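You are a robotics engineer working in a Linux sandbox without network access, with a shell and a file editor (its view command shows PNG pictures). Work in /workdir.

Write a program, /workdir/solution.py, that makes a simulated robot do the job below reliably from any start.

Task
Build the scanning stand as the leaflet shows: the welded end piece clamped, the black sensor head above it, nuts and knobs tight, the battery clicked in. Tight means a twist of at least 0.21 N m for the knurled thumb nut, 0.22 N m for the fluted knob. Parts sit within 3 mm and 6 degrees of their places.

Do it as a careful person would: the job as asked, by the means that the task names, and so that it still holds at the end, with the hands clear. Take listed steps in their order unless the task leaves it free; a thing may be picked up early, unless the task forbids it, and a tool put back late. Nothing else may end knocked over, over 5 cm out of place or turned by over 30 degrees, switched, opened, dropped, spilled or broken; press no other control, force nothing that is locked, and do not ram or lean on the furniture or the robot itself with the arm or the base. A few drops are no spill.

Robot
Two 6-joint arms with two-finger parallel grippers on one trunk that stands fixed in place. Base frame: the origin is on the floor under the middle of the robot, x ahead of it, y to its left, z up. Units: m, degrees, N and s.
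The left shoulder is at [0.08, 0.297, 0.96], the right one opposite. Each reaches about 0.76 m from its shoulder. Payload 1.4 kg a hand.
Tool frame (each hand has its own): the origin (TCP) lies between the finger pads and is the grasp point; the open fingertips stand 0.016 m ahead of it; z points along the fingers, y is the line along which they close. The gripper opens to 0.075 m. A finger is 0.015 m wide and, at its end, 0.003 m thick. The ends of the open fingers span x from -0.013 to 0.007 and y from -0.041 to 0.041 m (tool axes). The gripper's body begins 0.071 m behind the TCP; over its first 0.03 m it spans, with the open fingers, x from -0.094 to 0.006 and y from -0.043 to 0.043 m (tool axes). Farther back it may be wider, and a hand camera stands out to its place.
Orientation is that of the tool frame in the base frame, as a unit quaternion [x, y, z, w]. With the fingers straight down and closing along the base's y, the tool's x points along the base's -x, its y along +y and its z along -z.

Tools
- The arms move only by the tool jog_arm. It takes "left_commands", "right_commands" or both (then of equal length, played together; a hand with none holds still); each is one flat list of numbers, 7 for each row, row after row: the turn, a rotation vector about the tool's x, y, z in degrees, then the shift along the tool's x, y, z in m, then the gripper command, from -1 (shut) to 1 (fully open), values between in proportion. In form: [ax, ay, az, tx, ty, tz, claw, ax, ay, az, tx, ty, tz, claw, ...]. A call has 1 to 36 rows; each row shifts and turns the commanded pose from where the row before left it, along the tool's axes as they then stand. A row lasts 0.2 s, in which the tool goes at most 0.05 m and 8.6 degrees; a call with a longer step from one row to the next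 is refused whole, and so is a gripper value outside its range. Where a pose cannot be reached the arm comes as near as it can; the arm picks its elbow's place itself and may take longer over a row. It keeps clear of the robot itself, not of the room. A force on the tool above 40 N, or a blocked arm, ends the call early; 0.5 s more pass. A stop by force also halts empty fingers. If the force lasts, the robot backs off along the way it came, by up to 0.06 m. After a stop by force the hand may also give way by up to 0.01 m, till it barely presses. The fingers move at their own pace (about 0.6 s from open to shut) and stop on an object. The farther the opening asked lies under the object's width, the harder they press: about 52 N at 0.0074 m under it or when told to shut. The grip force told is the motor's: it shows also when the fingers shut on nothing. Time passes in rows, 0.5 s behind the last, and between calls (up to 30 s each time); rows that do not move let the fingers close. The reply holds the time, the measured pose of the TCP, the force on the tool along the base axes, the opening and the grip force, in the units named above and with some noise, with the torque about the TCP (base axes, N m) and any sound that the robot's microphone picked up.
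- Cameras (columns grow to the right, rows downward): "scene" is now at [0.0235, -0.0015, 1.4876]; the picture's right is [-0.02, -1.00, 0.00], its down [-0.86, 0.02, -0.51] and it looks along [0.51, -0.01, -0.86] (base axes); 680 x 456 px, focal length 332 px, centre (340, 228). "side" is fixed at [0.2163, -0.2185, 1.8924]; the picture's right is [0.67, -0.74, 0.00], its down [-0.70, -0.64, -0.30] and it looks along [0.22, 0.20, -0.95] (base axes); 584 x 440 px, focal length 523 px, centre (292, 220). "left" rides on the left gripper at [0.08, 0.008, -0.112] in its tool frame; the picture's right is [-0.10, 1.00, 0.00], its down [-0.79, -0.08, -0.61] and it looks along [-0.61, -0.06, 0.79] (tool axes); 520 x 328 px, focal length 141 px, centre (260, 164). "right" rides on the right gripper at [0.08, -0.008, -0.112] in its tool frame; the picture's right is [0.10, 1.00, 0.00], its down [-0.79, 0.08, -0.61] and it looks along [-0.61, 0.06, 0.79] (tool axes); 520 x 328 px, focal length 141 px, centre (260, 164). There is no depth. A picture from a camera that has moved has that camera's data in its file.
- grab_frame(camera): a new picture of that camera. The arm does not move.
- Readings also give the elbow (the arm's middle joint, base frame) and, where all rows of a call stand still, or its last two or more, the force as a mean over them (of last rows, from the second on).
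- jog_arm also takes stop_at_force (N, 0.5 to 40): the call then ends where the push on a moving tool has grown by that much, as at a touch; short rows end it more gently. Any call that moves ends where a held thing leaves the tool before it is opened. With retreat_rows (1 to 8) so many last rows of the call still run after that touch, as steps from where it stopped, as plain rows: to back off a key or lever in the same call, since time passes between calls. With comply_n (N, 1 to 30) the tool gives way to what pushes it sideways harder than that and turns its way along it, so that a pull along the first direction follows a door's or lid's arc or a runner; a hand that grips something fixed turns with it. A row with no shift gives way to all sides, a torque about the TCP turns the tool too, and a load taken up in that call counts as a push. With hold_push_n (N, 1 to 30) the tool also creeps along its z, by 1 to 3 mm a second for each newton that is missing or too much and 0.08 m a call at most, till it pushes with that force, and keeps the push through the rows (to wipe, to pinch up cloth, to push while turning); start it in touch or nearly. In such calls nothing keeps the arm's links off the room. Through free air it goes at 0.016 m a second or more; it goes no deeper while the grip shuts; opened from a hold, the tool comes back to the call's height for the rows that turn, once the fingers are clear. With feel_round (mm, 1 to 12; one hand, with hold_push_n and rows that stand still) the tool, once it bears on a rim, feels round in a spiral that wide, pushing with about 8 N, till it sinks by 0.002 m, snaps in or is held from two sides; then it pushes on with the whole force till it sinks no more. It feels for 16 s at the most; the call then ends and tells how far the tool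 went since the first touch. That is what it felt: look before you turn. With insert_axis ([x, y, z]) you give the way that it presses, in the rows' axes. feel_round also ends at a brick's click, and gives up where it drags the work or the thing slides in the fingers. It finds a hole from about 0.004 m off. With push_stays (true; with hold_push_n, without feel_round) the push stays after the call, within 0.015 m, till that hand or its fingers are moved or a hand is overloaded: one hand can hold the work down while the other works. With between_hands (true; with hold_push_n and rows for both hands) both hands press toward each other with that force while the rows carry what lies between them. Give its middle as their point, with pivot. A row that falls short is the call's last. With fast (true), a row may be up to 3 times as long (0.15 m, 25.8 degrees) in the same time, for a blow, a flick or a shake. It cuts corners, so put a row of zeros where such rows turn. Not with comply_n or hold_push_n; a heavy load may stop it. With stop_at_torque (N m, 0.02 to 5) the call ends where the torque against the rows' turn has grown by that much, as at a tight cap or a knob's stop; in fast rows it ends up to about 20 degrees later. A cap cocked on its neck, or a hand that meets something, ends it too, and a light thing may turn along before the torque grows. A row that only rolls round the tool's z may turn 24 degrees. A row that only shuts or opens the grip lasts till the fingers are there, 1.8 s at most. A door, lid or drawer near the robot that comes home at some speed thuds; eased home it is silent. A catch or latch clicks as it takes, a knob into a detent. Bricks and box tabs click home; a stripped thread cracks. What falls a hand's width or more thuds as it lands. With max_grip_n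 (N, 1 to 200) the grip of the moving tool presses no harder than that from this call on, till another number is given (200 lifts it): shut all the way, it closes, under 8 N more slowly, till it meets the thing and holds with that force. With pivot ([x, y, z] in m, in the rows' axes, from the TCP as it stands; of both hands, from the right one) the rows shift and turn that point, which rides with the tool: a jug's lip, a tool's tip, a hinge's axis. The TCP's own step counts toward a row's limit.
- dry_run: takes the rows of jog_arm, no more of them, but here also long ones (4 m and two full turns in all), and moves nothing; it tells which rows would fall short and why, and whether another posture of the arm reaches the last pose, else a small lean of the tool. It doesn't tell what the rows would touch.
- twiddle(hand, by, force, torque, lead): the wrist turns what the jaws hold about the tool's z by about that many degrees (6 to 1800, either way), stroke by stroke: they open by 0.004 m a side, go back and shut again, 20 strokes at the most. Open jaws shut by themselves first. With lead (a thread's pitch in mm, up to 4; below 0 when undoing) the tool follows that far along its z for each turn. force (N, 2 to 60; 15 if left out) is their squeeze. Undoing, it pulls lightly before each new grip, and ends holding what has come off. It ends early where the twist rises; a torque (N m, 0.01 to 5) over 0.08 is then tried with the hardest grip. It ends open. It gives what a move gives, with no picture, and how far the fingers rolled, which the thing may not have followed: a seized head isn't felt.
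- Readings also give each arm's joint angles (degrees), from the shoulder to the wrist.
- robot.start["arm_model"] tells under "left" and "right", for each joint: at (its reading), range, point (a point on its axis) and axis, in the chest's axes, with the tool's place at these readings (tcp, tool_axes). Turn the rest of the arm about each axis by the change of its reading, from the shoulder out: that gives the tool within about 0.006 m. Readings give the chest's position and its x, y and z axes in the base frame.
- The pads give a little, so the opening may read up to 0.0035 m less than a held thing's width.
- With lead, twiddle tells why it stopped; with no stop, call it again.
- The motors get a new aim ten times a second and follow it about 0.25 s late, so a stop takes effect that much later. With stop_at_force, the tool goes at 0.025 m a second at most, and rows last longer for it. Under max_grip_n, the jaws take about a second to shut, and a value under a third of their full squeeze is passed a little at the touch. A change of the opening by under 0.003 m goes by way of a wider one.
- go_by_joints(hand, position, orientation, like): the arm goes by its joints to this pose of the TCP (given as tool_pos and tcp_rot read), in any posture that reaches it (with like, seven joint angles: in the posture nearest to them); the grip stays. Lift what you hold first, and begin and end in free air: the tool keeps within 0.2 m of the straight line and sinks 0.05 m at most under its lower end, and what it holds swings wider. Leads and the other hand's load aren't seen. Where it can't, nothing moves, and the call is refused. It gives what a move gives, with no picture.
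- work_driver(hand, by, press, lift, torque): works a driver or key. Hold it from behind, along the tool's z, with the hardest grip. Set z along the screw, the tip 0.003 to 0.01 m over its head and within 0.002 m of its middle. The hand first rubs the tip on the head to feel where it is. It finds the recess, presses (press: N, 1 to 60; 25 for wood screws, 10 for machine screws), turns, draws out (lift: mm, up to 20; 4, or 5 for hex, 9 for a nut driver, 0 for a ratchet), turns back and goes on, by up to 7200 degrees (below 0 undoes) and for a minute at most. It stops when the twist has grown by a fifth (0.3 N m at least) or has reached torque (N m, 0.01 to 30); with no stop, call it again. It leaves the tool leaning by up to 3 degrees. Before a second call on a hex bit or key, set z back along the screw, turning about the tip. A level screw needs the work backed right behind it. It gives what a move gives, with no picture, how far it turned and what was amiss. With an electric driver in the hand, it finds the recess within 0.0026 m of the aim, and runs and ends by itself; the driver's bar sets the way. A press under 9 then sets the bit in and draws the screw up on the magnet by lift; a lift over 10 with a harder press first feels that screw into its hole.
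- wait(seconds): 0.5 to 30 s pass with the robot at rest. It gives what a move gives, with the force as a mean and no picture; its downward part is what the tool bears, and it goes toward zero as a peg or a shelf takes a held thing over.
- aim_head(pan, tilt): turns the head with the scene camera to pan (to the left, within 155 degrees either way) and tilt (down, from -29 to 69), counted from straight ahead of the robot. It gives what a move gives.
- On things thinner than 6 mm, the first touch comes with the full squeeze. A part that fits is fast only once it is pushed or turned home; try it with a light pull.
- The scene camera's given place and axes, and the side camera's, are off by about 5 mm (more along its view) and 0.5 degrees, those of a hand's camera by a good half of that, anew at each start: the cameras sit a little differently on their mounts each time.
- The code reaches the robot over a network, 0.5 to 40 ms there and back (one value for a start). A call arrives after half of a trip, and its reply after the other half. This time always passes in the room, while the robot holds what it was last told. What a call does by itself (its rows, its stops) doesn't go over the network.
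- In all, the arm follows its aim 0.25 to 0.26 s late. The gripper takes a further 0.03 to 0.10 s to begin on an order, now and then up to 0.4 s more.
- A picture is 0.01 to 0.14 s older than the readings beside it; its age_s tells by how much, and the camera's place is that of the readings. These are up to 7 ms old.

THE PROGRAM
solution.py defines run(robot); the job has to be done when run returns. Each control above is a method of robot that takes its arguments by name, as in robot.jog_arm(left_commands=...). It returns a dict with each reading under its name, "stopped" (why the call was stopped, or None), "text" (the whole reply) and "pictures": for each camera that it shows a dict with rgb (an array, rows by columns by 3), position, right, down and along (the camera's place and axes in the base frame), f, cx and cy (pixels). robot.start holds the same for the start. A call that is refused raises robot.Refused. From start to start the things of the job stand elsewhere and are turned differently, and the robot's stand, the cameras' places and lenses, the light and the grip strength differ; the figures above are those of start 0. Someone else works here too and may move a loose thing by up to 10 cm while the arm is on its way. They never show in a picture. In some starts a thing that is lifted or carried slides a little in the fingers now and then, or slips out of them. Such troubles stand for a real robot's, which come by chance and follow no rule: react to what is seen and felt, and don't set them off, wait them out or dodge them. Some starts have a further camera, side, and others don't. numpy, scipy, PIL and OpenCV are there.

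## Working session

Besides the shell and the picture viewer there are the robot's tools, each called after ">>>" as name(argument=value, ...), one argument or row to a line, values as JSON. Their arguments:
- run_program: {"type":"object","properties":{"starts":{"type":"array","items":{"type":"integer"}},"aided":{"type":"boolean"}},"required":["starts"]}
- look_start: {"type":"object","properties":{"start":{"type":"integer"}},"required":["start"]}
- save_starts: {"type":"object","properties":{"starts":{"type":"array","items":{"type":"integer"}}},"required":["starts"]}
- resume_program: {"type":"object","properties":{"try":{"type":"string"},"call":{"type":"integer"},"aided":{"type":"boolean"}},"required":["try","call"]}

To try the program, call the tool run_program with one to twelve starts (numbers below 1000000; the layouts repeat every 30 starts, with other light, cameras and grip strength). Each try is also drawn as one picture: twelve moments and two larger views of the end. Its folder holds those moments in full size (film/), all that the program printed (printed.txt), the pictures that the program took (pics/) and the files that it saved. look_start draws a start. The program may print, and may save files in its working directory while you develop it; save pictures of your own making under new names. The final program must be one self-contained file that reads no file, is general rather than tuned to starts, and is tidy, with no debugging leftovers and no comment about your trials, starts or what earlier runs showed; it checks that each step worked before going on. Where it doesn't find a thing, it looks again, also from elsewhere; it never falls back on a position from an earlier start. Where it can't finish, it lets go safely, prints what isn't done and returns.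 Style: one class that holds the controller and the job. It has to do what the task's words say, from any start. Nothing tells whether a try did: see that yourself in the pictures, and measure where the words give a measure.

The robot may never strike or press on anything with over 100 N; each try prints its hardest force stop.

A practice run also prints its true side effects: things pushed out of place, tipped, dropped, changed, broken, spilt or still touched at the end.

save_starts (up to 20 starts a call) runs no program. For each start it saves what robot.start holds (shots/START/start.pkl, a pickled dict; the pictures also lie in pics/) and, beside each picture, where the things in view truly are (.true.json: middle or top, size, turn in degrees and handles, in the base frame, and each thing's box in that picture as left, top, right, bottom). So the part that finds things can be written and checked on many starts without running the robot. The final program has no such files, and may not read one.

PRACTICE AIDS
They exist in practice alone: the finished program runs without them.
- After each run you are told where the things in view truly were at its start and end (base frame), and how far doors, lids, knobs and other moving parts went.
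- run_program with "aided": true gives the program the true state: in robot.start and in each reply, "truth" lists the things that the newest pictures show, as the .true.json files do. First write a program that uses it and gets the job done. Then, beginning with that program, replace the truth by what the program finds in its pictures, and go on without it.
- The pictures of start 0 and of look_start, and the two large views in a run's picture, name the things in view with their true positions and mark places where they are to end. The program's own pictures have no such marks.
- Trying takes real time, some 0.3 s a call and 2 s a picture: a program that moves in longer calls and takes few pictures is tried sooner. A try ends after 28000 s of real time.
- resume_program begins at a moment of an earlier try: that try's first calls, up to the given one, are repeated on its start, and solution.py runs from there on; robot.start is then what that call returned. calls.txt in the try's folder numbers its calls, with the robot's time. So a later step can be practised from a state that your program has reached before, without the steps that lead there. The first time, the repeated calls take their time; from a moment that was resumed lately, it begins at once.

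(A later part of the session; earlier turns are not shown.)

```bash
cd /workdir/dev; cat p60_spot.py p81_find.py
```

```text
# --------------------------------------------------------- spotting parts

def ramp(values, none, full):
    return np.clip((values - none) / (full - none), 0, 1)


def cover(view, bodies, colour=None):
    """The pixels that these bodies, or their solids of one colour, take up."""
    mask = np.zeros(view.rgb.shape[:2], np.uint8)
    for shape, frame in bodies:
        eye = apply(inverse(frame), view.pose[:3, 3])
        for one in sorted(shape.solids, key=lambda one: -np.linalg.norm(one.middle - eye)):
            pixels, depth = project(view, apply(frame, one.corners))
            if depth.max() > 0.01:
                corners = cv2.convexHull(np.int32(pixels.clip(-1e4, 1e4) * 16))
                cv2.fillConvexPoly(mask, corners, int(colour in (None, one.colour)), shift=4)
    return mask


def grown(mask, pixels):
    return cv2.dilate(mask, cv2.getStructuringElement(cv2.MORPH_ELLIPSE, (2 * pixels + 1,) * 2))


def colour_maps(view, screens):
    """For each colour of the kit, how much each pixel has it, judged against the table's wood."""
    spots = corners_of(np.arange(-0.21, 0.4, 0.02), np.arange(-0.57, 0.58, 0.02), (0.002,))
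    pixels, depth = project(view, spots)
    bare = in_picture(view, pixels) & (depth > 0.03) & ~hidden(view.pose[:3, 3], spots, screens, 0)
    wood = sample(view.rgb, pixels[None, bare])[0] if bare.any() else view.rgb.reshape(-1, 3)
    red, green, blue = np.moveaxis(np.log(view.rgb / np.median(wood + 1, 0) + 0.04), 2, 0)
    blur = [cv2.GaussianBlur(one, (0, 0), 0.7) for one in (green - red, blue - green)]
    light, (greener, bluer) = np.maximum(red, green - 0.15), blur
    black = (ramp(light - 0.5 * (bluer + greener).clip(0, 0.4), -0.55, -0.95)
             * ramp(greener, -0.4, -0.2) * ramp(greener, 0.6, 0.4) * ramp(bluer, -0.45, -0.2))
    gleam = -grown(-grown(black, 4), 4) * ramp(bluer + greener, 0.1, 0.25)
    brass = ramp(bluer, -0.22, -0.5) * ramp(greener, -0.48, -0.36) * ramp(greener, 0.12, 0.04)
    return {
        'black': np.maximum(black, gleam),
        'brass': np.maximum(brass, -grown(-grown(brass, 3), 3) * ramp(light, 0.1, 0.3)),
        'red': ramp(greener, -0.25, -0.5) * ramp(bluer, -0.45, -0.25),
        'orange': ramp(greener, -0.08, -0.2) * ramp(bluer, -0.04, -0.2),
        'steel': ramp(bluer + greener, 0.04, 0.14) * ramp(light, -1, -0.7),
        'white': ramp(np.maximum(bluer, bluer / 2 + 1.5 * greener), 0.06, 0.18)
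        * ramp(light, -0.7, -0.3) * ramp(greener, 0.5, 0.35),
        'olive': np.maximum(ramp(greener - 0.55 * bluer, 0.05, 0.11) * ramp(greener, 0.02, 0.07),
                            ramp(light, -0.6, -1) * ramp(bluer, 0.15, 0))
        * ramp(greener, 0.45, 0.3) * ramp(greener, -0.25, -0.1),
        'blue': ramp(greener, 0.33, 0.55)}


def on_table(points, margin):
    """Which points lie over the table, grown by the margin, short of its far corners."""
    off = (points - TABLE.middle)[..., :2]
    return ((np.abs(off) < TABLE.solids[0].half[:2] + margin).all(-1)
            & (off[..., 0] + np.abs(off[..., 1]) < 0.8))


def unchanged(*views):
    """Which pixels are alike in two pictures from the same place."""
    a, b = (np.log(cv2.GaussianBlur(view.rgb, (0, 0), 0.7) / view.floor + 1) for view in views)
    return np.abs(a - b).max(2) < 0.08


def evidence(view, bodies):
    """For each colour: 1 where it shows unexplained, -1 where not, near 0 where things confuse."""
    fixed = [(PLATE, ORIGIN), (RACKS, ORIGIN)]
    rows, columns = np.indices(view.rgb.shape[:2])
    beyond, border = (~on_table(ray_to_height(view, np.dstack([columns, rows]), height), margin)
                      for height, margin in ((0.015, 0.01), (0, -0.015)))
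    grey = ((grown(cover(view, fixed), 2) > 0) | border) & view.same
    taken = (grown(cover(view, bodies), 2) & view.same | grown(cover(view, view.robot), 2)) > 0
    maps = {}
    for colour, share in view.colours.items():
        marks = [(shape, ORIGIN) for shape in MARKS.get(colour, ())]
        busy = taken | beyond | (grown(cover(view, marks), 2) > 0)
        confusing = busy | grey & (colour in GREYS)
        trust = np.where(share > 0.5, np.where(confusing, 0.1, 1), np.where(busy, 0.3, 1))
        maps[colour] = np.float32((2 * share - 1) * trust)
    return maps


def likeness(view, maps, kind, frame, screens=(), slide=0.0):
    """How much the picture looks like the part at this pose, up to about 2.

    The part may slide level by this share of its size in the picture; its best pose comes second.
    """
    middle = apply(frame, kind.shape.middle)
    pixels, depth = project(view, apply(frame, kind.shape.points))
    places, tangents = outline(view, kind.shape, frame, screens, 100)
    if depth.min() < 0.02 or len(places) < 6:
        return 0.0, frame
    corner, size = np.floor(pixels.min(0)) - 5, np.int32(np.ptp(pixels, axis=0)) + 12
    crop = Record(pose=view.pose, focal=view.focal, centre=view.centre - corner,
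                  rgb=np.empty((*size[::-1], 0)))
    inside = cover(crop, [(kind.shape, frame)], kind.colour)
    whole = grown(cover(crop, [(kind.shape, frame)]), 1)
    steps = np.linspace(-1, 1, 11) * slide * np.sqrt(whole.sum()) if slide else (0,)
    shifts = corners_of(steps, steps, (0,))[:, None, :2]

    def over(mask):
        spots = np.argwhere(mask)[:, ::-1] + corner
        return sample(maps[kind.colour], spots[::len(spots) // 250 + 1] + shifts)

    if not inside.any():
        return 0.0, frame
    frames = shifted(np.repeat(frame[None], len(shifts), 0), ray_to_height(
        view, project(view, middle)[0] + shifts[:, 0], middle[2]) - middle if slide else 0)
    mirrors_table = kind.colour == 'steel' and frame[2, 2] > 0.7
    score = (over(inside).clip(-0.1 if mirrors_table else -1, 1).mean(1)
             - 1.5 * over(grown(whole, 2) - whole).clip(0, 1).mean(1)
             + 1.5 * edge_support(view, frames, places, tangents, 1 if slide else 0))
    return score.max(), frames[np.argmax(score)]


def ground_height(points):
    """The height of the table, the plate or the peg block under these points."""
    heights = np.zeros(points.shape[:-1])
    for one in (PLATE.solids[0], RACKS.solids[0]):
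        heights[(np.abs(points - one.middle) < one.half)[..., :2].all(-1)] = one.corners[:, 2].max()
    return heights


def higher_than(level, bodies):
    """The bodies without those of their solids that end at this level or under it."""
    return [(Record(points=shape.points, solids=[
        one for one in shape.solids if apply(frame, one.corners)[:, 2].max() > level + MM]), frame)
        for shape, frame in bodies]


def blobs(view, maps, kind, centre, reach):
    """The pixels and ground levels, within reach of the centre, where the part's colour gathers."""
    steps, found = np.arange(-reach, reach, 3 * MM), []
    for level in (0, DECK * MM):
        grid = corners_of(centre[0] + steps, centre[1] + steps, (level,))
        grid = grid.reshape(len(steps), len(steps), 3)
        pixels, depth = project(view, grid + min(kind.shape.middle[2], 0.035) * Z)
        share = sample(maps[kind.colour], pixels) * (in_picture(view, pixels) & (depth > 0.03))
        share = cv2.GaussianBlur(ramp(share, 0.12, 1), (0, 0), 0.45 * kind.shape.radius / (3 * MM),
                                 borderType=cv2.BORDER_CONSTANT)
        peaks = (share >= cv2.dilate(share, np.ones((5, 5)))) & (share > 0.08)
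        if level:
            peaks &= ground_height(grid) > 0
        found += [(much, pixel, level) for much, pixel in zip(share[peaks], pixels[peaks])]
    return [one[1:] for one in sorted(found, key=lambda one: -one[0])]


def rest_poses(kind, rests, step):
    """Poses in which the part can lie with its middle over the origin, and how odd each is."""
    for rest in rests:
        folds = len(kind.twins) if abs(rest[2, 2]) > 0.99 else 1
        odd = 0.25 * (rest[2, 2] < 0.9)
        for yaw in np.arange(0, 360 / folds - 1, min(2 * step, 30) if odd else step):
            frame = spin(Z, yaw) @ rest
            yield shifted(frame, -apply(frame, kind.shape.middle) * (1, 1, 0)), odd


def settled(shots, kind, frame, tip=1.0, rise=1.5 * MM):
    """The part's likeness and pose after a fit to these (view, maps, screens) shots."""
    freedom = np.diag([6 * MM, 6 * MM, rise, tip, tip, 12])
    frame = fit([(view, screens) for view, _, screens in shots], kind.shape, frame, freedom,
                (4, 3, 2, 2) if len(shots) > 1 else (3, 2, 2, 2)).pose
    return np.mean([likeness(view, maps, kind, frame, screens)[0]
                    for view, maps, screens in shots]), frame


def detail(shots, kind, frame):
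    """How much edge in all the part explains at this pose; it tells apart poses of like outline."""
    total = 0.0
    for view, _, screens in shots if len(shots) > 1 else ():
        places, tangents = outline(view, kind.shape, frame, screens, 2000)
        if len(places):
            size = 4 * kind.shape.radius * view.focal / project(view, apply(frame, kind.patch))[1]
            total += (edge_support(view, frame, places, tangents) - 0.1) * len(places) / size
    return total / len(shots)


def likeliest(shots, kind, guesses):
    """The best of these (likeness, pose) guesses; in doubt, the part is upright."""
    return max(guesses, key=lambda one: one[0] + detail(shots, kind, one[1]) + 0.12 * one[1][2, 2])


def best_pose(shots, kind, pixel, level):
    """The likeness and pose of a part that rests on this level, with its colour at this pixel."""
    view, maps, _ = shots[0]
    guesses = []
    for frame, odd in rest_poses(kind, kind.rests, 5 if kind.shape.radius > 0.085 else 15):
        at = apply(frame, kind.patch)
        frame = shifted(frame, ray_to_height(view, pixel, at[2] + level) - at)
        endwise = abs(unit(view.pose[:3, 3] - frame[:3, 3]) @ frame[:3, 2])
        doubt = odd * (2 / len(shots) + 2 * ramp(endwise, 0.7, 0.9) / len(shots) ** 2)
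        guesses.append((*likeness(view, maps, kind, frame, slide=0.35), doubt))
    guesses.sort(key=lambda one: one[2] - one[0])
    rise, fits = 10 * MM if kind.shape.radius > 0.1 else 1.5 * MM, []
    for rank, (score, frame, doubt) in enumerate(guesses):
        upended = kind.round and abs(frame[2, 2]) > 0.99 and len(shots) > 1
        if (rank < 4 * len(shots) or upended) and score >= guesses[0][0] - 0.5:
            frame = likeness(view, maps, kind, frame, slide=0.15)[1]
            score, frame = settled(shots, kind, frame, rise=rise)
            sunk = room(apply(frame, kind.shape.marks), 0, [(PLATE, ORIGIN)]) < -0.004
            fits.append((score - 0.15 * (level > 0) - 0.5 * sunk, frame, doubt))
    return (max(score - 0.2 * (doubt > 0) for score, _, doubt in fits),
            max(fits, key=lambda one: one[0] + detail(shots, kind, one[1]) - one[2])[1])


def rough_likeness(shots, kind, frames, bodies, blur, count):
    """Like likeness, for many poses at once, from so many points; the part must touch a body."""
    chance = np.random.default_rng(0)
    edges = chance.permutation(kind.shape.edges)[:2 * count]
    points = apply(frames, chance.choice(skin_of(kind.shape, kind.shape.radius / 20), count))
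    scores = -20 * len(shots) * (np.abs(room(points, 0, bodies)) - blur * 2 * MM).clip(0, None)
    for view, maps, _ in shots:
        shown = facing(edges, apply(inverse(frames), view.pose[:3, 3])[:, None]) + 1e-3
        colour = cv2.GaussianBlur(maps[kind.colour], (0, 0), blur / 3)
        scores += (sample(colour, project(view, points)[0]).mean(1) + (1 + blur)
                   * edge_support(view, frames, edges[:, :3], edges[:, 3:6], blur, shown))
    return scores


def propped_pose(shots, kind, middle, bodies):
    """The likeness and pose of a part that leans anyhow, where the first shot shows this point."""
    shape, chance, view = kind.shape, np.random.default_rng(0), shots[0][0]
    size, count = np.ptp(shape.points, axis=0), 30000
    spread = np.r_[np.maximum(size / 40, MM), 0.1 / np.linalg.norm(size * (1 - np.eye(3)), axis=1)]
    places = ray_to_height(view, project(view, middle)[0], chance.uniform(0.005, 0.09, (count, 1)))
    frames = pose(chance.normal(places, 0.004 + shape.radius / 5),
                  Rotation.random(count, chance).as_rotvec(degrees=True)) @ pose(-shape.middle)
    frames = frames[np.argsort(-rough_likeness(shots, kind, frames, bodies, 6, 12))[:3000]]
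    for blur in (5, 4, 4, 3, 3, 2, 2, 2, 1, 1):
        order = np.argsort(-rough_likeness(shots, kind, frames, bodies, blur, 120))
        best = distinct(frames[order], shape, blur * (MM + shape.radius / 40), 50)
        nudges = chance.normal(0, blur * spread, (24, len(best), 6)) * chance.random((24, 1, 1))
        frames = np.vstack([best, *(best @ about(shape.middle, small_motion(nudges)))])
    flips = about(kind.patch, pose(turn=Rotation.create_group('O').as_rotvec(degrees=True)))
    for _ in range(2):
        score, frame = likeliest(shots, kind, [settled(shots, kind, frame, 12, 6 * MM)
                                               for frame in best[:24]])
        best = frame @ flips
    return score, frame


def clashes(shape, frame, bodies):
    """Whether much of a shape at this pose would be inside these bodies."""
    core = apply(frame, (shape.marks + shape.middle) / 2)
    return np.mean(room(core[:, None], 0, bodies) < -MM) > 0.6


def distinct(frames, shape, least, count):
    """The first so many of these poses of a shape that differ by at least this distance."""
    points, kept = apply(frames, shape.marks[::12]), []
    left = np.arange(len(frames))
    while len(left) and len(kept) < count:
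        kept.append(left[0])
        left = left[np.abs(points[left] - points[left[0]]).max((1, 2)) > least]
    return frames[kept]


LIKELY = 0.7

# Large parts are looked for first, so that their patches are not taken for small ones.
SEARCH_ORDER = [('sensor bridge', 'welded end piece', 'battery'),
                ('black sensor head', 'strap clamp'),
                ('fluted knob', 'rest button', 'knurled thumb nut', 'locating pin',
                 'reference target'),
                ('square post',)]


def middle_of(part):
    return apply(part.pose, part.kind.shape.middle)


def top_of(part):
    return apply(part.pose, part.kind.shape.points)[:, 2].max()


def squaring(tools, part):
    """The least turns that make the fingers, at these tool poses, close square to a part."""
    across = tools[:, :3, 1]
    shares = across @ part.pose[:3, :3]
    kept = (1, 1, 0) if part.kind.round else np.eye(3)[np.abs(shares).argmax(1)]
    square = (shares * kept) @ part.pose[:3, :3].T
    return unit(np.cross(across, square)) * angle(across, square)[:, None]


def drawing(arm, part, grip, slides):
    """The tool's poses as it draws a part by these slides.

    A finger on top of the part gets steeper as soon as the arm's reach allows.
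    """
    tool = part.pose @ grip.tool
    most = 0 if grip.width else angle(tool[:3, 2], -Z) - 50
    turns = np.outer(np.linspace(0, most, 40), unit(np.cross(Z, tool[:3, 2])))
    tools = pose(slides)[:, None] @ about(apply(part.pose, grip.point), pose(turn=turns)) @ tool
    elbows = posture(arm, tools)[..., 2]
    return tools[np.arange(len(slides)), (elbows[:, 1:] > elbows[0, 0]).sum(1)]


def slippery(part, grip):
    """Whether the fingertips barely pass the middle of a round part, and may flick it away."""
    bite = 0.016 - apply(inverse(grip.tool), grip.point)[2]
    return part.kind.round and part.pose[2, 2] > 0.9 and bite < 0.004


def way_out(part, grip):
    """The way by which the open fingers leave a part: upward, but backward from a skewed grip."""
    return Z if grip.firm else unit((part.pose @ grip.tool)[:3, 2] * (-1, -1, 0))


def offset(part, frame):
    """How far the part's tip is from where it would be at this pose."""
    return apply(part.pose, part.kind.tip) - apply(frame, part.kind.tip)


def apart(a, b):
    """The level distance between points."""
    return np.linalg.norm((a - b)[..., :2], axis=-1)


    # --------------------------------------------------- finding parts

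    def shots(self, views, without=None):
        """Each view with its colour evidence and with what may hide a part in it."""
        known = self.fixtures[3:] + [(part.kind.shape, part.pose) for part in self.parts
                                     if part is not without]
        shots = []
        for view in views:
            screens = self.fixtures[1:3] + known + view.robot
            if view.colours is None:
                view.colours = colour_maps(view, screens)
            shots.append((view, evidence(view, known), screens))
        return shots

    def lacking(self, name):
        return len(KINDS[name].seats) - sum(part.name == name for part in self.parts)

    def spot(self, views, centre, reach, wanted, least=LIKELY):
        """Adds the parts of the wanted kinds that show within reach of the centre."""
        def add(name, score, frame):
            self.enlist(Record(name=name, kind=KINDS[name], pose=frame, seat=None, berthed=False),
                        score + 0.5 * len(views))

        for frame in POST_RACK if 'square post' in wanted else ():
            vacant = all(apart(part.pose[:3, 3], frame[:3, 3]) > 0.015 for part in self.parts)
            if vacant and apart(frame[:3, 3], centre) < reach:
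                score, frame = settled(self.shots(views), KINDS['square post'], frame)
                if score > 0.2:
                    add('square post', score + 1, frame)
        for names in SEARCH_ORDER:
            names = [name for name in names
                     if name in wanted and (self.lacking(name) or name != 'square post')]
            shots, found, taken = names and self.shots(views), [], []
            for name in names:
                kind = KINDS[name]
                for blob in blobs(*shots[0][:2], kind, centre, reach)[:len(kind.seats) * 5 - 2]:
                    score, frame = best_pose(shots, kind, *blob)
                    size = cover(views[0], [(kind.shape, frame)], kind.colour).sum() + 1
                    if score > least:
                        found.append((score + 0.3 * np.log(size), score, frame, name))
            for _, score, frame, name in sorted(found, key=lambda one: -one[0]):
                body = [(KINDS[name].shape, frame)]
                mask = cover(views[0], body)
                if (mask & cover(views[0], taken)).sum() < 0.35 * mask.sum():
                    add(name, score, frame)
                    taken += body

    def loose(self, name=None):
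        return [part for part in self.parts if part.seat is None and name in (None, part.name)
                and not any(part is arm.part for arm in self.arms)]

    def enlist(self, part, score):
        """Adds a part; if that makes one too many of its kind, the least sure one goes."""
        part.score = score
        self.parts.append(part)
        if self.lacking(part.name) < 0:
            self.drop_from_list(min(self.loose(part.name), key=lambda one: one.score))

    def drop_from_list(self, part):
        self.parts = [other for other in self.parts if other is not part]

    def lose(self, part, how):
        """Notes that a part has to be looked for anew, and ends the step under way."""
        self.drop_from_list(part)
        self.lost.setdefault(part.name, part)
        raise LookupError(f'the {part.name} {how}')

    def shows(self, views, part):
        """How much the views look like the part where it is thought to be."""
        return settled(self.shots(views, part), part.kind, part.pose)[0]

    def renew(self, views, centre, reach):
        """Finds the loose parts round this point afresh; hidden ones are kept as they were."""
        stale = [part for part in self.loose() if apart(middle_of(part), centre) < reach]
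        for part in stale:
            self.drop_from_list(part)
        colours = [KINDS[name].colour for name in KINDS if self.lacking(name)]
        self.spot(views, centre, reach + 0.02,
                  [name for name in KINDS
                   if self.lacking(name) or self.loose(name) and KINDS[name].colour in colours])
        for part in stale:
            alone = all(apart(middle_of(part), middle_of(other)) > 0.02 for other in self.loose())
            if alone and self.lacking(part.name) and self.shows(views, part) > -0.35:
                part.score = 0
                self.parts.append(part)

    def measure(self, views, part):
        """Fits a part closely, and lets it lean or stand higher if the views ask for that."""
        shots, kind, middle = self.shots(views, part), part.kind, middle_of(part)
        steps = np.arange(-2, 5) * 0.005 if kind.shape.radius > 0.1 else (0,)
        starts = [*pose(np.outer(steps, unit(views[0].pose[:3, 3] - middle))),
                  about(middle, spin(Z, 180))]
        score, part.pose = max((settled(shots, kind, start @ part.pose, tip=0.3)
                                for start in starts), key=lambda one: one[0])
        free_score, free = settled(shots, kind, part.pose, tip=15, rise=10 * MM)
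        free_score, free = settled(shots, kind, free, tip=15, rise=10 * MM)
        if free_score > score and (angle(free[:3, 2], part.pose[:3, 2]) > 4 or len(steps) > 1):
            part.pose = free

    def take_turn(self, arm):
        """Gets the other arm out of this one's way."""
        for other in self.arms:
            if other is not arm:
                self.park(other)

    def close_views(self, point, size, without=None):
        """Two pictures of a place, from unlike sides, by the nearer hand."""
        arm = min(self.arms, key=lambda one: apart(one.foot[:3, 3], point))
        self.take_turn(arm)
        arm.opening, views = WIDE_OPEN, []
        tools = np.vstack([self.viewpoints(arm, point, near + size, near + size + 0.08,
                                           without=without) for near in (0.13, 0.21, 0.29)])
        if not len(tools):
            raise LookupError('no hand can look there')
        eyes = apply(tools, EYE) - point
        cost = (np.abs(angle(eyes, Z) - 33) / 20 + np.linalg.norm(eyes, axis=1) * 12
                + np.abs(posture(arm, tools) - arm.posture).max(1) / 150)
        for _ in range(2):
            best = np.argmin(cost)
            self.travel(arm, tools[best])
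            views.append(self.look(arm))
            cost += 3 * ramp(angle(eyes, eyes[best]), 50, 0)
        return views

    def follow_up(self, hint, view):
        """Takes a close look at what may be a part in this view, and keeps it if it is one."""
        self.parts.append(hint)
        try:
            self.inspect(hint, view)
        except LookupError:
            self.drop_from_list(hint)

    def survey(self, name):
        """Looks for a missing part with the head, then with the hands where least has been seen."""
        spots = corners_of(np.arange(-0.21, 0.36, 0.02), np.arange(-0.6, 0.61, 0.02), (0.02,))
        spots[:, 2] += ground_height(spots)
        spots = spots[on_table(spots, 0)
                      & ~hidden(self.scene_pose[:3, 3], spots, self.fixtures[3:], 0)]
        doubt, missing = np.ones(len(spots)), self.lacking(name)
        last_seen = [self.lost[name]] if name in self.lost else []
        for part in last_seen:
            doubt[apart(spots, middle_of(part)) < 0.12] = 6
        views, centre, reach, followed = [self.overview()], 0.1 * X, 0.64, []
        if self.before:
            views[0].same = unchanged(views[0], self.before)
        for _ in range(16):
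            for view in views:
                known = len(self.parts)
                self.spot([view], centre, reach, [name], least=0.25)
                self.parts, hints = self.parts[:known], self.parts[known:] + last_seen
                for hint in sorted(hints, key=lambda one: not one.berthed):
                    if self.lacking(name) == missing and all(
                            apart(middle_of(hint), one) > 0.025 for one in followed):
                        followed.append(middle_of(hint))
                        self.follow_up(hint, None if hint.berthed else view)
                if self.lacking(name) < missing:
                    return
                doubt[in_picture(view, project(view, spots)[0]) & (apart(spots, centre) < reach)
                      & ~hidden(view.pose[:3, 3], spots, self.bodies(alone=True) + view.robot,
                                0.004)] *= 0.15
            centre = spots[np.argmax((apart(spots[:, None], spots) < 0.08) @ doubt)]
            doubt[apart(spots, centre) < 0.08] *= 0.3
            views, reach = [], 0.2
            with suppress(LookupError):
                views = self.close_views(centre, 0.06)
        raise LookupError(f'a {name} is nowhere to be seen')

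    def guesses(self, views, part, hinted_by):
        """Likenesses and poses of a part near its last place, as found afresh in these views."""
        middle = middle_of(part)
        self.renew(views, middle, 0.06)
        if self.lacking(part.name):
            self.spot(views[::-1], middle, 0.05, [part.name], least=0.5)
        fresh = min((one for one in self.loose(part.name) if apart(middle_of(one), middle) < 0.04),
                    key=lambda one: apart(middle_of(one), middle), default=None)
        self.drop_from_list(fresh)
        guesses = [settled(self.shots(views), part.kind, fresh.pose)] if fresh else []
        if hinted_by and part.name in self.lost:
            frame = propped_pose(self.shots([hinted_by, *views]), part.kind, middle,
                                 self.bodies(alone=True))[1]
            score, frame = settled(self.shots(views), part.kind, frame)
            guesses += [(score - 0.15, frame)] * int(score > 0.85)
        return guesses

    def inspect(self, part, hinted_by=None):
        """The part as it shows now, from close by, where it was last seen."""
        views = self.close_views(middle_of(part) + 0.01 * Z, part.kind.shape.radius, part)
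        score, frame = settled(self.shots(views, part), part.kind, part.pose)
        if not part.berthed or score < 0.45:
            self.drop_from_list(part)
            guesses = self.guesses(views, part, hinted_by) + [(score, frame)] * int(score > 0.55)
            guesses = [one for one in guesses
                       if not clashes(part.kind.shape, one[1], self.bodies(alone=True))]
            if not guesses:
                self.lose(part, 'is not where it was')
            score, frame = likeliest(self.shots(views), part.kind, guesses)
            part.berthed = False
            self.enlist(part, score + 1)
        part.pose = frame
        self.measure(views, part)
        if not self.lacking(part.name):
            self.lost.pop(part.name, None)
        return part
```

```bash
cd /workdir/dev; cat p83_handle.py p86_fetch.py p87_job.py
```

```text
    # -------------------------------------------------------- handling

    def approach(self, arm, tool, within=0.8 * MM):
        """Glides to a pose, and makes up for what friction leaves undone."""
        outward = 0.004 * unit((tool - arm.foot)[:3, 3] * (1, 1, 0))
        tool = self.stretched(arm, shifted(tool, -outward), outward)
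        for _ in range(3):
            self.glide(arm, tool)
            if np.linalg.norm(arm.tool[:3, 3] - tool[:3, 3]) < within:
                break

    def track(self, arm, part):
        """Looks whether a part is still where it was, and refines its pose."""
        (view, maps, screens), = self.shots([self.look(arm)], part)
        turn = 0.01 if part.kind.round and abs(part.pose[2, 2]) > 0.95 else 2
        best = fit([(view, screens)], part.kind.shape, part.pose,
                   np.diag([2 * MM, 2 * MM, MM, 0.3, 0.3, turn]), (5, 4, 3, 2, 2, 2))
        if best.count <= 30 or likeness(view, maps, part.kind, best.pose, screens)[0] >= 0:
            part.pose = best.pose
        elif not hidden(view.pose[:3, 3], middle_of(part)[None], self.fixtures[3:], 0.012)[0]:
            self.lose(part, 'has been moved')

    def grasp(self, part, move):
        arm, grip, part.pose = move.arm, move.grip, move.start
        self.take_turn(arm)
        tool, bodies = part.pose @ grip.tool, self.bodies(arm, part)
        out = way_out(part, grip)
        hover = self.stretched(arm, tool, max(top_of(part) + 0.022 - tool[2, 3], 0.025) * out)
        way = posture(arm, between(tool, hover, (0, 0.5, 1)))
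        arm.opening = max((min(grip.width + more * MM, WIDE_OPEN) for more in (24, 17, 10)),
                          key=lambda gap: arm_room(arm, way, gap, bodies, enough=0.005).min() // MM)
        self.travel(arm, hover)
        for short in (0.008 if grip.firm else 0.025, 0):
            self.track(arm, part)
            self.approach(arm, shifted(part.pose @ grip.tool, short * out),
                          1.5 * MM + short * grip.firm)
        opening = arm.opening
        self.open_to(arm, 0, max_grip_n=5 if slippery(part, grip) else 200)
        if arm.gap > grip.width + 0.004:
            self.open_to(arm, opening)
            self.approach(arm, shifted(arm.tool, 0.003 * Z))
            self.open_to(arm, 0)
        if abs(arm.gap - grip.width + MM) > 0.005:
            self.lose(part, 'is not between the fingers')
        hold = inverse(arm.tool) @ part.pose
        point, across = apply(hold, grip.point), hold[:3, :3] @ grip.tool[:3, 1]
        centring = pose(-point[1] * Y, unit(np.cross(across, Y)) * angle(across, Y))
        arm.part, arm.hold, arm.grip = part, about(point, centring) @ hold, grip

    def pick(self, part, move):
        self.grasp(part, move)
        self.lift(move.arm, part.kind.depth + 0.01, step=0.008)

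    def check_hold(self, arm, slack=1.0):
        """Looks how the part sits in the fingers; its distance from the camera does not show."""
        part, view = arm.part, self.look(arm)
        axes, freedom = arm.tool[:3, :3], np.zeros((6, 5))
        turns = axes * (0.6, 2.0, 0.01 if part.kind.round else 0.5)
        lever = middle_of(part) - apply(part.pose, arm.grip.point)
        freedom[:3, 0] = unit(np.cross(axes[:, 1], middle_of(part) - view.pose[:3, 3])) * 1.5 * MM
        freedom[:3, 1] = axes[:, 1] * 0.5 * MM
        freedom[:, 2:] = np.r_[np.cross(np.radians(turns.T), lever).T, turns]
        down, fits = unit(axes[:, 1] * axes[2, 1] - Z), []
        shape, screens = part.kind.shape, view.robot + self.bodies(arm)[1:]
        for slide in np.arange(0, min(0.32 * shape.radius, 0.025), 0.003):
            one = fit([(view, screens)], shape, shifted(part.pose, slide * down), freedom * slack,
                      (5, 4, 3, 2, 2, 2))
            edges = outline(view, shape, one.pose, screens)
            support = edge_support(view, one.pose, *edges) if len(edges[0]) else 0
            fits.append((one.count * (one.found + support - 1) - slack * one.amounts @ one.amounts
                         - 8 * (slide > 0), one))
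        best = max(fits, key=lambda one: one[0])[1]
        arm.hold = inverse(arm.tool) @ best.pose
        self.locate(arm)
        return best

    def carry(self, arm, frame, height, **options):
        """Glides the held part to this height over a pose."""
        self.glide(arm, shifted(frame, height * Z) @ inverse(arm.hold), step=0.004, **options)

    def lay_down(self, arm, goal):
        self.carry(arm, goal, 0.005)
        self.carry(arm, goal, 0, free=False)
        self.bear(arm, shifted(goal, offset(arm.part, goal)), -1.5 * Z)
        if offset(arm.part, goal)[2] > 0.009:
            raise RuntimeError(f'the {arm.part.name} cannot be set down here')

    def place(self, move):
        """Ends a move; a part that slips out at its goal is looked for there first."""
        arm, part = move.arm, move.arm.part
        self.check_hold(arm)
        tool = move.end @ inverse(arm.hold)
        self.travel(arm, self.stretched(arm, tool, (move.depth + 0.012) * Z))
        self.check_hold(arm)
        try:
            (self.insert if move.depth else self.lay_down)(arm, move.end)
            self.release(arm)
        finally:
            if not arm.part:
                self.drop_from_list(part)
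                self.parts.append(part)
                part.pose, part.berthed = move.end, move.depth > 0
        if move.seat is not None:
            self.confirm(arm, part)
            part.seat = move.seat

    def sitting(self, views, part):
        """The part's measured pose if the views show it where it is meant to be, else None."""
        shots = self.shots(views, part)
        best = fit([shot[::2] for shot in shots], part.kind.shape, part.pose,
                   np.diag([1.5 * MM, 1.5 * MM, 3 * MM, 2, 2, 0.01 if part.kind.round else 2]),
                   (5, 4, 3, 2, 2, 2))
        score = np.mean([likeness(view, maps, part.kind, best.pose, screens)[0]
                         for view, maps, screens in shots])
        near = (np.linalg.norm(apply(best.pose, part.kind.shape.middle) - middle_of(part)) < 0.004
                and np.linalg.norm(turn_between(part.pose, best.pose)) < 5.5)
        return best.pose if near and score > 0.1 else None

    def confirm(self, arm, part):
        """Looks whether a part sits in its seat; one that carries others is measured for them."""
        if part.name == 'battery' and self.clicked:
            return
        if part.name not in CARRIERS and self.sitting([self.look(arm)], part) is not None:
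            return
        seen = self.sitting(self.close_views(middle_of(part), part.kind.shape.radius, part), part)
        if seen is None:
            raise RuntimeError(f'the {part.name} does not sit in its place')
        if part.name in CARRIERS:
            level = pose((seen - part.pose)[:3, 3] * (1, 1, 0), turn_between(part.pose, seen) * Z)
            change = about(part.pose[:3, 3], level)
            part.pose, self.carrier = change @ part.pose, change @ self.carrier

    def release(self, arm):
        part = arm.part
        self.bear(arm, part.pose, 0 * Z)
        arm.part = None
        self.open_to(arm, arm.gap + 0.012)
        clear = np.clip(top_of(part) + 0.022 - arm.tool[2, 3], 0.02, 0.1)
        self.glide(arm, self.stretched(arm, arm.tool, clear * way_out(part, arm.grip)))

    def put_down(self, arm, targets=None):
        """Sets the held part down at the handiest of these places, or of all free ones."""
        part = arm.part
        targets = targets or self.holders(part) + self.stations(part, part.kind.rests[:2])
        grip = Record(**{**vars(arm.grip), 'tool': inverse(arm.hold)})
        costs = [self.grip_costs(arm, part, one.pose, [grip])[0][0] + one.cost
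                 + self.chance.uniform(0, 2) for one in targets]
        self.place(self.move(arm, part, grip, targets[np.argmin(costs)]))


    # -------------------------------------------------------- fetching

    def reaches(self, arm, part, skin):
        """Free tool poses of all sorts that have their fingertips at the part."""
        count, uniform, found = 30000, self.chance.uniform, np.zeros((0, 4, 4))
        spots, bodies = apply(part.pose, skin), self.bodies(arm, part, alone=True)
        for _ in range(12):
            tools = (spin(Z, heading(middle_of(part) - arm.foot[:3, 3]))
                     @ spin(Y, uniform(-95, 10, count)) @ spin(X, self.chance.normal(0, 22, count))
                     @ spin(Z, uniform(-117, 117, count)) @ FINGERS_DOWN)
            turns = squaring(tools, part) * uniform(0.4, 1.2, (count, 1)).clip(0, 1)
            places = self.chance.choice(spots, (2, count)).mean(0)
            tools = pose(places, turns) @ tools @ pose(-0.012 * Z)
            tools = tools[leeway(arm, posture(arm, tools)) > 0][:4000]
            spare = arm_room(arm, posture(arm, tools), 0, bodies, enough=2 * MM)
            found = np.r_[found, tools[spare > MM]]
            if not 0 < len(found) < 3000:
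                break
        return found

    def odd_grips(self, arm, part):
        """Grips from any side on a part that lies out of reach of its usual ones."""
        def clear(grip, play, bodies):
            balls = hand_balls(0, min(round(grip.width / MM) + play, 75))
            steps = np.outer((0, 0.005, 0.01, 0.02), way_out(part, grip))[:, None]
            centres = apply(part.pose @ grip.tool, balls[:, :3]) + steps
            return room(centres, balls[:, 3], bodies, 2 * MM).min() > MM

        skin, around = skin_of(part.kind.shape), self.bodies(arm, part, alone=True)
        grips = [grip for tool in inverse(part.pose) @ self.reaches(arm, part, skin)
                 if (grip := pinch(skin, tool)) and (grip.firm or top_of(part) > TALL)]
        free = (grip for grip in sorted(grips, key=lambda one: one.cost)
                if clear(grip, 17, [(part.kind.shape, part.pose)]) and clear(grip, 10, around))
        return list(islice(free, 100))

    def presses(self, arm, part):
        """The back of a shut finger laid on a low part, with its tip as far beyond as may be."""
        skin, back, grips = apply(part.pose, skin_of(part.kind.shape)), inverse(part.pose), []
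        tilts, rolls, beyond = corners_of(range(50, 76, 2), (-101, -90, -79, 79, 90, 101),
                                          np.array([22, 16, 10, 4, -4, -12]) * MM).T
        hands = (pose(np.outer(2.5 * MM + 0.15 * beyond, Z)) @ spin(Y, -tilts) @ spin(Z, rolls)
                 @ FINGERS_DOWN @ pose(np.outer(beyond, (0.35, 0, 1)) - 0.016 * Z))
        turns = heading(middle_of(part) - arm.foot[:3, 3]) + np.arange(-30, 31, 10)
        for turn in turns if top_of(part) < TALL else ():
            heights = skin @ (Z + 0.3 * spin(Z, turn)[:3, 0])
            spot = skin[heights > heights.max() - MM].mean(0)
            tools = pose(spot, turn * Z) @ hands
            best = np.argmin(self.pose_costs(arm, tools, 0, 0.02, self.bodies(arm, part, True))
                             - 400 * beyond)
            grips.append(Record(width=0, cost=15 - 200 * beyond[best], point=apply(back, spot),
                                tool=back @ tools[best], firm=False))
        return grips

    def best_grips(self, part, known=()):
        """The ways, as (cost, arm, grip), to get hold of a part as it lies, the handiest first."""
        options = []
        for arm in self.arms:
            grips = [*part.kind.grips, *known, *self.odd_grips(arm, part), *self.presses(arm, part)]
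            costs = self.grip_costs(arm, part, part.pose, grips, 0)[0]
            options += [(cost + 10 * slippery(part, grip), arm, grip)
                        for cost, grip in zip(costs, grips)]
        return sorted(options, key=lambda one: one[0])

    def handiness(self, part, frame):
        """The cost of the best usual grip on the part at this pose."""
        return min(self.grip_costs(arm, part, frame, part.kind.grips, 0)[0].min()
                   for arm in self.arms)

    def threatened(self, part):
        """Whether the stand, as it grows, will get in the way of the hand that takes this part."""
        fixtures, names = self.fixtures, list(KINDS)
        self.fixtures = fixtures + [(KINDS[name].shape, seat)
                                    for name in names[:names.index(part.name)]
                                    for seat in KINDS[name].seats]
        later = self.handiness(part, part.pose)
        if later > 3:
            later = self.best_grips(part)[0][0]
        self.fixtures = fixtures
        return later > 3 and self.best_grips(part)[0][0] < later - 2

    def sidings(self, part):
        """Places beside the plate where the part can wait for its turn."""
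        return [one for one in self.stations(part, part.kind.rests[:2], 30) + self.holders(part)
                if not ground_height(one.pose[None, :3, 3])]

    def lifting(self, part, options):
        """A move, with one of these grips, to a place beside the plate where the part is handy."""
        stations = self.sidings(part)
        for cost, arm, grip in [one for one in options if one[2].firm and one[0] < np.inf][:8]:
            costs = [self.grip_costs(arm, part, one.pose, [grip], 0)[0][0] + one.cost
                     for one in stations]
            for k in np.argsort(costs)[:40]:
                if costs[k] < np.inf and self.handiness(part, stations[k].pose) < 2:
                    return Record(**vars(self.move(arm, part, grip, stations[k])), cost=cost)
        return None

    def remoteness(self, part):
        """A grid of slides, and how far the part is after each from a near and open place."""
        grid = corners_of(np.arange(-0.39, 0.07, 0.013), np.arange(-0.26, 0.27, 0.013), (0,))
        spare = room(apply(pose(grid) @ part.pose, part.kind.shape.marks), 0,
                     higher_than(0, self.fixtures))
        steps, places = apart(grid[:, None], grid), grid + middle_of(part)
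        costs = steps * (steps < 0.03) * (1 + 8 * ramp(spare, 0.03, 0) ** 3)
        reach = np.min([apart(places, arm.foot[:3, 3]) for arm in self.arms], 0)
        good = (reach < 0.43) & (spare > 0.015) & on_table(places, -0.025)
        return grid, dijkstra(costs, indices=np.flatnonzero(good), min_only=True)

    def dragging(self, part, options):
        """The slide over the table, with one of these grips, that brings the part nearest.

        A round part is drawn only a short way and nearly along the finger, since it may roll.
        """
        longest, widest = (0.05, 45) if part.kind.round else (0.125, 105)
        (grid, remoteness), choices = self.remoteness(part), [Record(cost=np.inf, grip=None)]
        for cost, arm, grip in [one for one in options if not one[2].firm and one[0] < np.inf][:7]:
            bodies = self.bodies(arm, part, alone=True)
            inward = heading(arm.foot[:3, 3] - middle_of(part))
            for way in spin(Z, inward + np.arange(-widest, widest + 1, 15))[:, :3, 0]:
                slides = np.outer(np.arange(0, longest, 0.008), way)
                spare = room(apply(pose(slides) @ part.pose, part.kind.shape.marks), 0,
                             higher_than(0, bodies))
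                costs = self.pose_costs(arm, drawing(arm, part, grip, slides), grip.width, 0.02,
                                        bodies)
                free = (spare > min(spare[0], 0.012) - MM) & np.isfinite(costs)
                left = remoteness[apart(slides[:, None], grid).argmin(1)]
                gains = (left[0] - left) * np.cumprod(free)
                if gains.max() > 0.012:
                    choices.append(Record(arm=arm, grip=grip, start=part.pose,
                                          end=shifted(part.pose, slides[gains.argmax()]),
                                          cost=cost + 3 - 5 * gains.max() / longest))
        return min(choices, key=lambda one: one.cost)

    def wipe(self, arm, tools, point, force):
        """Moves the tool through these poses while a point of it bears down with this force."""
        path = posture(arm, tools)
        self.follow(arm, path + strain(path, point, -force * Z), free=False)

    def drag(self, part, move):
        """Draws a part over the table, between the fingers or under them."""
        arm, grip, slide = move.arm, move.grip, (move.end - move.start)[:3, 3]
        if grip.width:
            self.grasp(part, move)
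            self.glide(arm, shifted(arm.tool, slide + 2 * MM * Z), step=0.004, free=False)
            self.release(arm)
            return
        self.take_turn(arm)
        arm.opening = 0.03
        self.travel(arm, shifted(part.pose @ grip.tool, 0.035 * Z))
        self.track(arm, part)
        arm.opening, tools = 0, drawing(arm, part, grip, np.outer(np.linspace(0, 1, 30), slide))
        self.approach(arm, shifted(tools[0], 0.006 * Z), 2 * MM)
        self.wipe(arm, tools, 0 * Z, PUSH + 1.5 * part.kind.weight)
        part.pose = shifted(part.pose, slide)
        self.glide(arm, shifted(tools[-1], 0.035 * Z), step=0.003, free=False)

    def raking(self, part, post):
        """The best way to set a post's foot down just beyond a part, and the stroke from there."""
        middle, points = middle_of(part) * (1, 1, 0), apply(part.pose, part.kind.shape.marks)
        arm = min(self.arms, key=lambda one: apart(one.foot[:3, 3], middle))
        kind, bodies = post.kind, self.bodies(arm, post, alone=True)
        others = higher_than(0, [body for body in bodies if body[1] is not part.pose])
        holds = kind.twins @ np.array([grip.tool for grip in kind.grips])[:, None]
        taking, tools = self.grip_costs(arm, post, post.pose, kind.grips, 0.5)
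        choices = [Record(cost=np.inf)]
        for turn, lean in product(heading(middle - arm.foot[:3, 3]) + np.arange(-45, 46, 15),
                                  (35, 45, 55)):
            out = spin(Z, turn)[:3, 0]
            beyond = ((points - middle) @ (out + np.tan(np.radians(lean)) * Z)).max() + 0.008
            frame = pose(middle + beyond * out, turn * Z) @ spin(Y, -lean) @ pose(0.011 * X)
            slides = pose(np.outer(np.linspace(0, -0.065, 4), out))
            if room(apply(slides, np.r_[points, apply(frame, kind.shape.marks)]), 0,
                    others)[1:].min() < 0.003:
                continue
            hands = (slides @ frame)[:, None, None] @ holds
            costs = self.pose_costs(arm, hands.reshape(-1, 4, 4), kind.grips[0].width, 0.03, bodies)
            costs = costs.reshape(hands.shape[:3]).max(0) + taking[:, None] + lean / 10
            grip, twin = np.unravel_index(costs.argmin(), costs.shape)
            choices.append(Record(arm=arm, post=post, grip=kind.grips[grip], cost=costs.min(),
                                  start=tools[grip] @ inverse(kind.grips[grip].tool),
                                  end=frame @ kind.twins[twin], stroke=slides[-1, :3, 3]))
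        return min(choices, key=lambda one: one.cost)

    def rake(self, part):
        """Draws a part that no finger reaches nearer with a post, and stands the post aside."""
        move = min((self.raking(part, one) for one in self.loose('square post') if one is not part),
                   key=lambda one: one.cost, default=Record(cost=np.inf))
        if move.cost < np.inf:
            move = self.raking(part, self.inspect(move.post))
        if move.cost == np.inf:
            raise RuntimeError(f'no hand can get at the {part.name}')
        arm, last = move.arm, shifted(move.end, move.stroke)
        self.pick(move.post, move)
        self.check_hold(arm)
        self.travel(arm, self.stretched(arm, move.end @ inverse(arm.hold), 0.03 * Z))
        self.check_hold(arm)
        self.carry(arm, move.end, 0, free=False)
        self.wipe(arm, between(move.end, last, np.linspace(0, 1, 20)) @ inverse(arm.hold),
                  arm.hold[:3, 3], 1.2)
        self.carry(arm, shifted(move.end, 0.9 * move.stroke), 0.04, free=False)
        part.pose = shifted(part.pose, 0.7 * move.stroke)
        self.put_down(arm, self.sidings(move.post))

    def way_nearer(self, part, known=(), without=()):
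        """The best lift or slide of an awkward part, as if some other parts were not there."""
        parts = self.parts
        self.parts = [one for one in parts if not any(one is other for other in without)]
        try:
            options = self.best_grips(part, known)
            return (options[0][2].firm and self.lifting(part, options)
                    or self.dragging(part, options))
        finally:
            self.parts = parts

    @staticmethod
    def obstacle(part, move, others):
        """The one of the other parts, if any, that is most in the way of this move."""
        frames = between(move.start, move.end, np.linspace(0, not move.grip.firm, 8))
        joints = posture(move.arm, frames @ move.grip.tool)
        load = np.insert(apply(inverse(move.grip.tool), part.kind.shape.marks), 3, 0.007, 1)
        rooms = [(arm_room(move.arm, joints, move.grip.width + 0.01, [(one.kind.shape, one.pose)],
                           load).clip(0, None) + np.arange(8) * 0.1 * MM).min() for one in others]
        return others[np.argmin(rooms)] if min(rooms, default=1) < 0.008 else None

    def fetch(self, part, *waiting):
        """Brings an awkward part nearer, or first takes away what is in the way."""
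        waiting = [middle_of(part), *waiting]
        others = [one for one in self.loose()
                  if apart(middle_of(one), waiting).min() > 0.012 and len(waiting) < 3]
        ideal = self.way_nearer(part, without=others)
        move = self.way_nearer(part, known=[ideal.grip] if ideal.grip else [])
        if ideal.cost < move.cost - 2 and (obstacle := self.obstacle(part, ideal, others)):
            self.fetch(self.inspect(obstacle), *waiting)
        elif not move.grip:
            self.rake(part)
        elif move.grip.firm:
            self.pick(part, move)
            self.place(move)
        else:
            self.drag(part, move)

    # -------------------------------------------------------- building

    def let_go(self, arm):
        """Lowers the held part till it touches something, and opens the fingers."""
        drop = apply(arm.part.pose, arm.part.kind.shape.points)[:, 2].min()
        with suppress(*self.mishaps):
            self.glide(arm, shifted(arm.tool, -drop * Z), free=False, stop_at_force=8)
        if arm.part:
            self.release(arm)

    def recover(self):
        """After a mishap: frees the fingers, draws the hands up and puts down what they hold."""
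        for arm in self.arms:
            for _ in range(3):
                with suppress(*self.mishaps):
                    if not arm.part and arm.opening < arm.gap + 0.002:
                        self.open_to(arm, arm.gap + 0.012, max_grip_n=200)
                    if arm.tool[2, 3] < self.parking(arm)[2, 3] - 0.01:
                        self.lift(arm, 0.03, step=0.006, free=False)
                if not arm.part:
                    break
                with suppress(*self.mishaps):
                    self.put_down(arm)
            if arm.part:
                with suppress(*self.mishaps):
                    self.let_go(arm)

    def persist(self, step, *details, tries=14):
        """Does a step, and again after each mishap; tells whether it came off."""
        for _ in range(tries):
            try:
                step(*details)
                return True
            except self.mishaps as mishap:
                print(f'Mishap: {mishap}.')
                self.recover()
        return False

    def lay_out(self, name):
        """Finds all parts of a kind, and fetches those that the growing stand would shut in."""
        for _ in range(10):
            if self.lacking(name):
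                self.survey(name)
            elif part := next((one for one in self.loose(name) if self.threatened(one)), None):
                self.fetch(self.inspect(part))
            else:
                return

    def fit_part(self, name, number):
        """Brings a part into its seat, by as many moves as that takes, and makes it fast.

        A grey part that falls on the grey plate shows only against a picture taken before.
        """
        kind = KINDS[name]
        seat = self.carrier @ kind.seats[number]
        goal = Record(pose=shifted(seat, kind.thread * Z), depth=kind.depth, seat=number, cost=0)
        near = seat[:3, 3]
        for _ in range(15):
            for part in self.parts:
                if (part.name, part.seat) == (name, number):
                    return self.screw(part, seat) if kind.thread else None
            if self.lacking(name):
                self.survey(name)
                continue
            self.before = self.overview() if kind.colour in GREYS else None
            part = self.inspect(min(self.loose(name), key=lambda one: apart(middle_of(one), near)))
            move = self.plan(part, goal)
            if move:
                self.pick(part, move)
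                self.place(move)
            else:
                self.fetch(part)
            near = middle_of(part)
        raise RuntimeError(f'the {name} cannot be brought to its seat')

    def prepare(self):
        self.find_bench()
        self.spot([self.overview()], 0.1 * X, 0.64, KINDS)

    def build(self):
        """Does the whole job, and prints what is left undone."""
        steps = [(name, number) for name in KINDS for number in range(len(KINDS[name].seats))]
        if self.persist(self.prepare) and all(self.persist(self.calibrate, arm)
                                              for arm in self.arms):
            for name in KINDS:
                self.persist(self.lay_out, name, tries=3)
            while steps and self.persist(self.fit_part, *steps[0]):
                steps.pop(0)
        for arm in self.arms:
            self.persist(self.park, arm, tries=3)
        for name, number in steps:
            print(f'Not done: {name} {number + 1} is not fitted.')


def run(robot):
    StandBuilder(robot).build()
```

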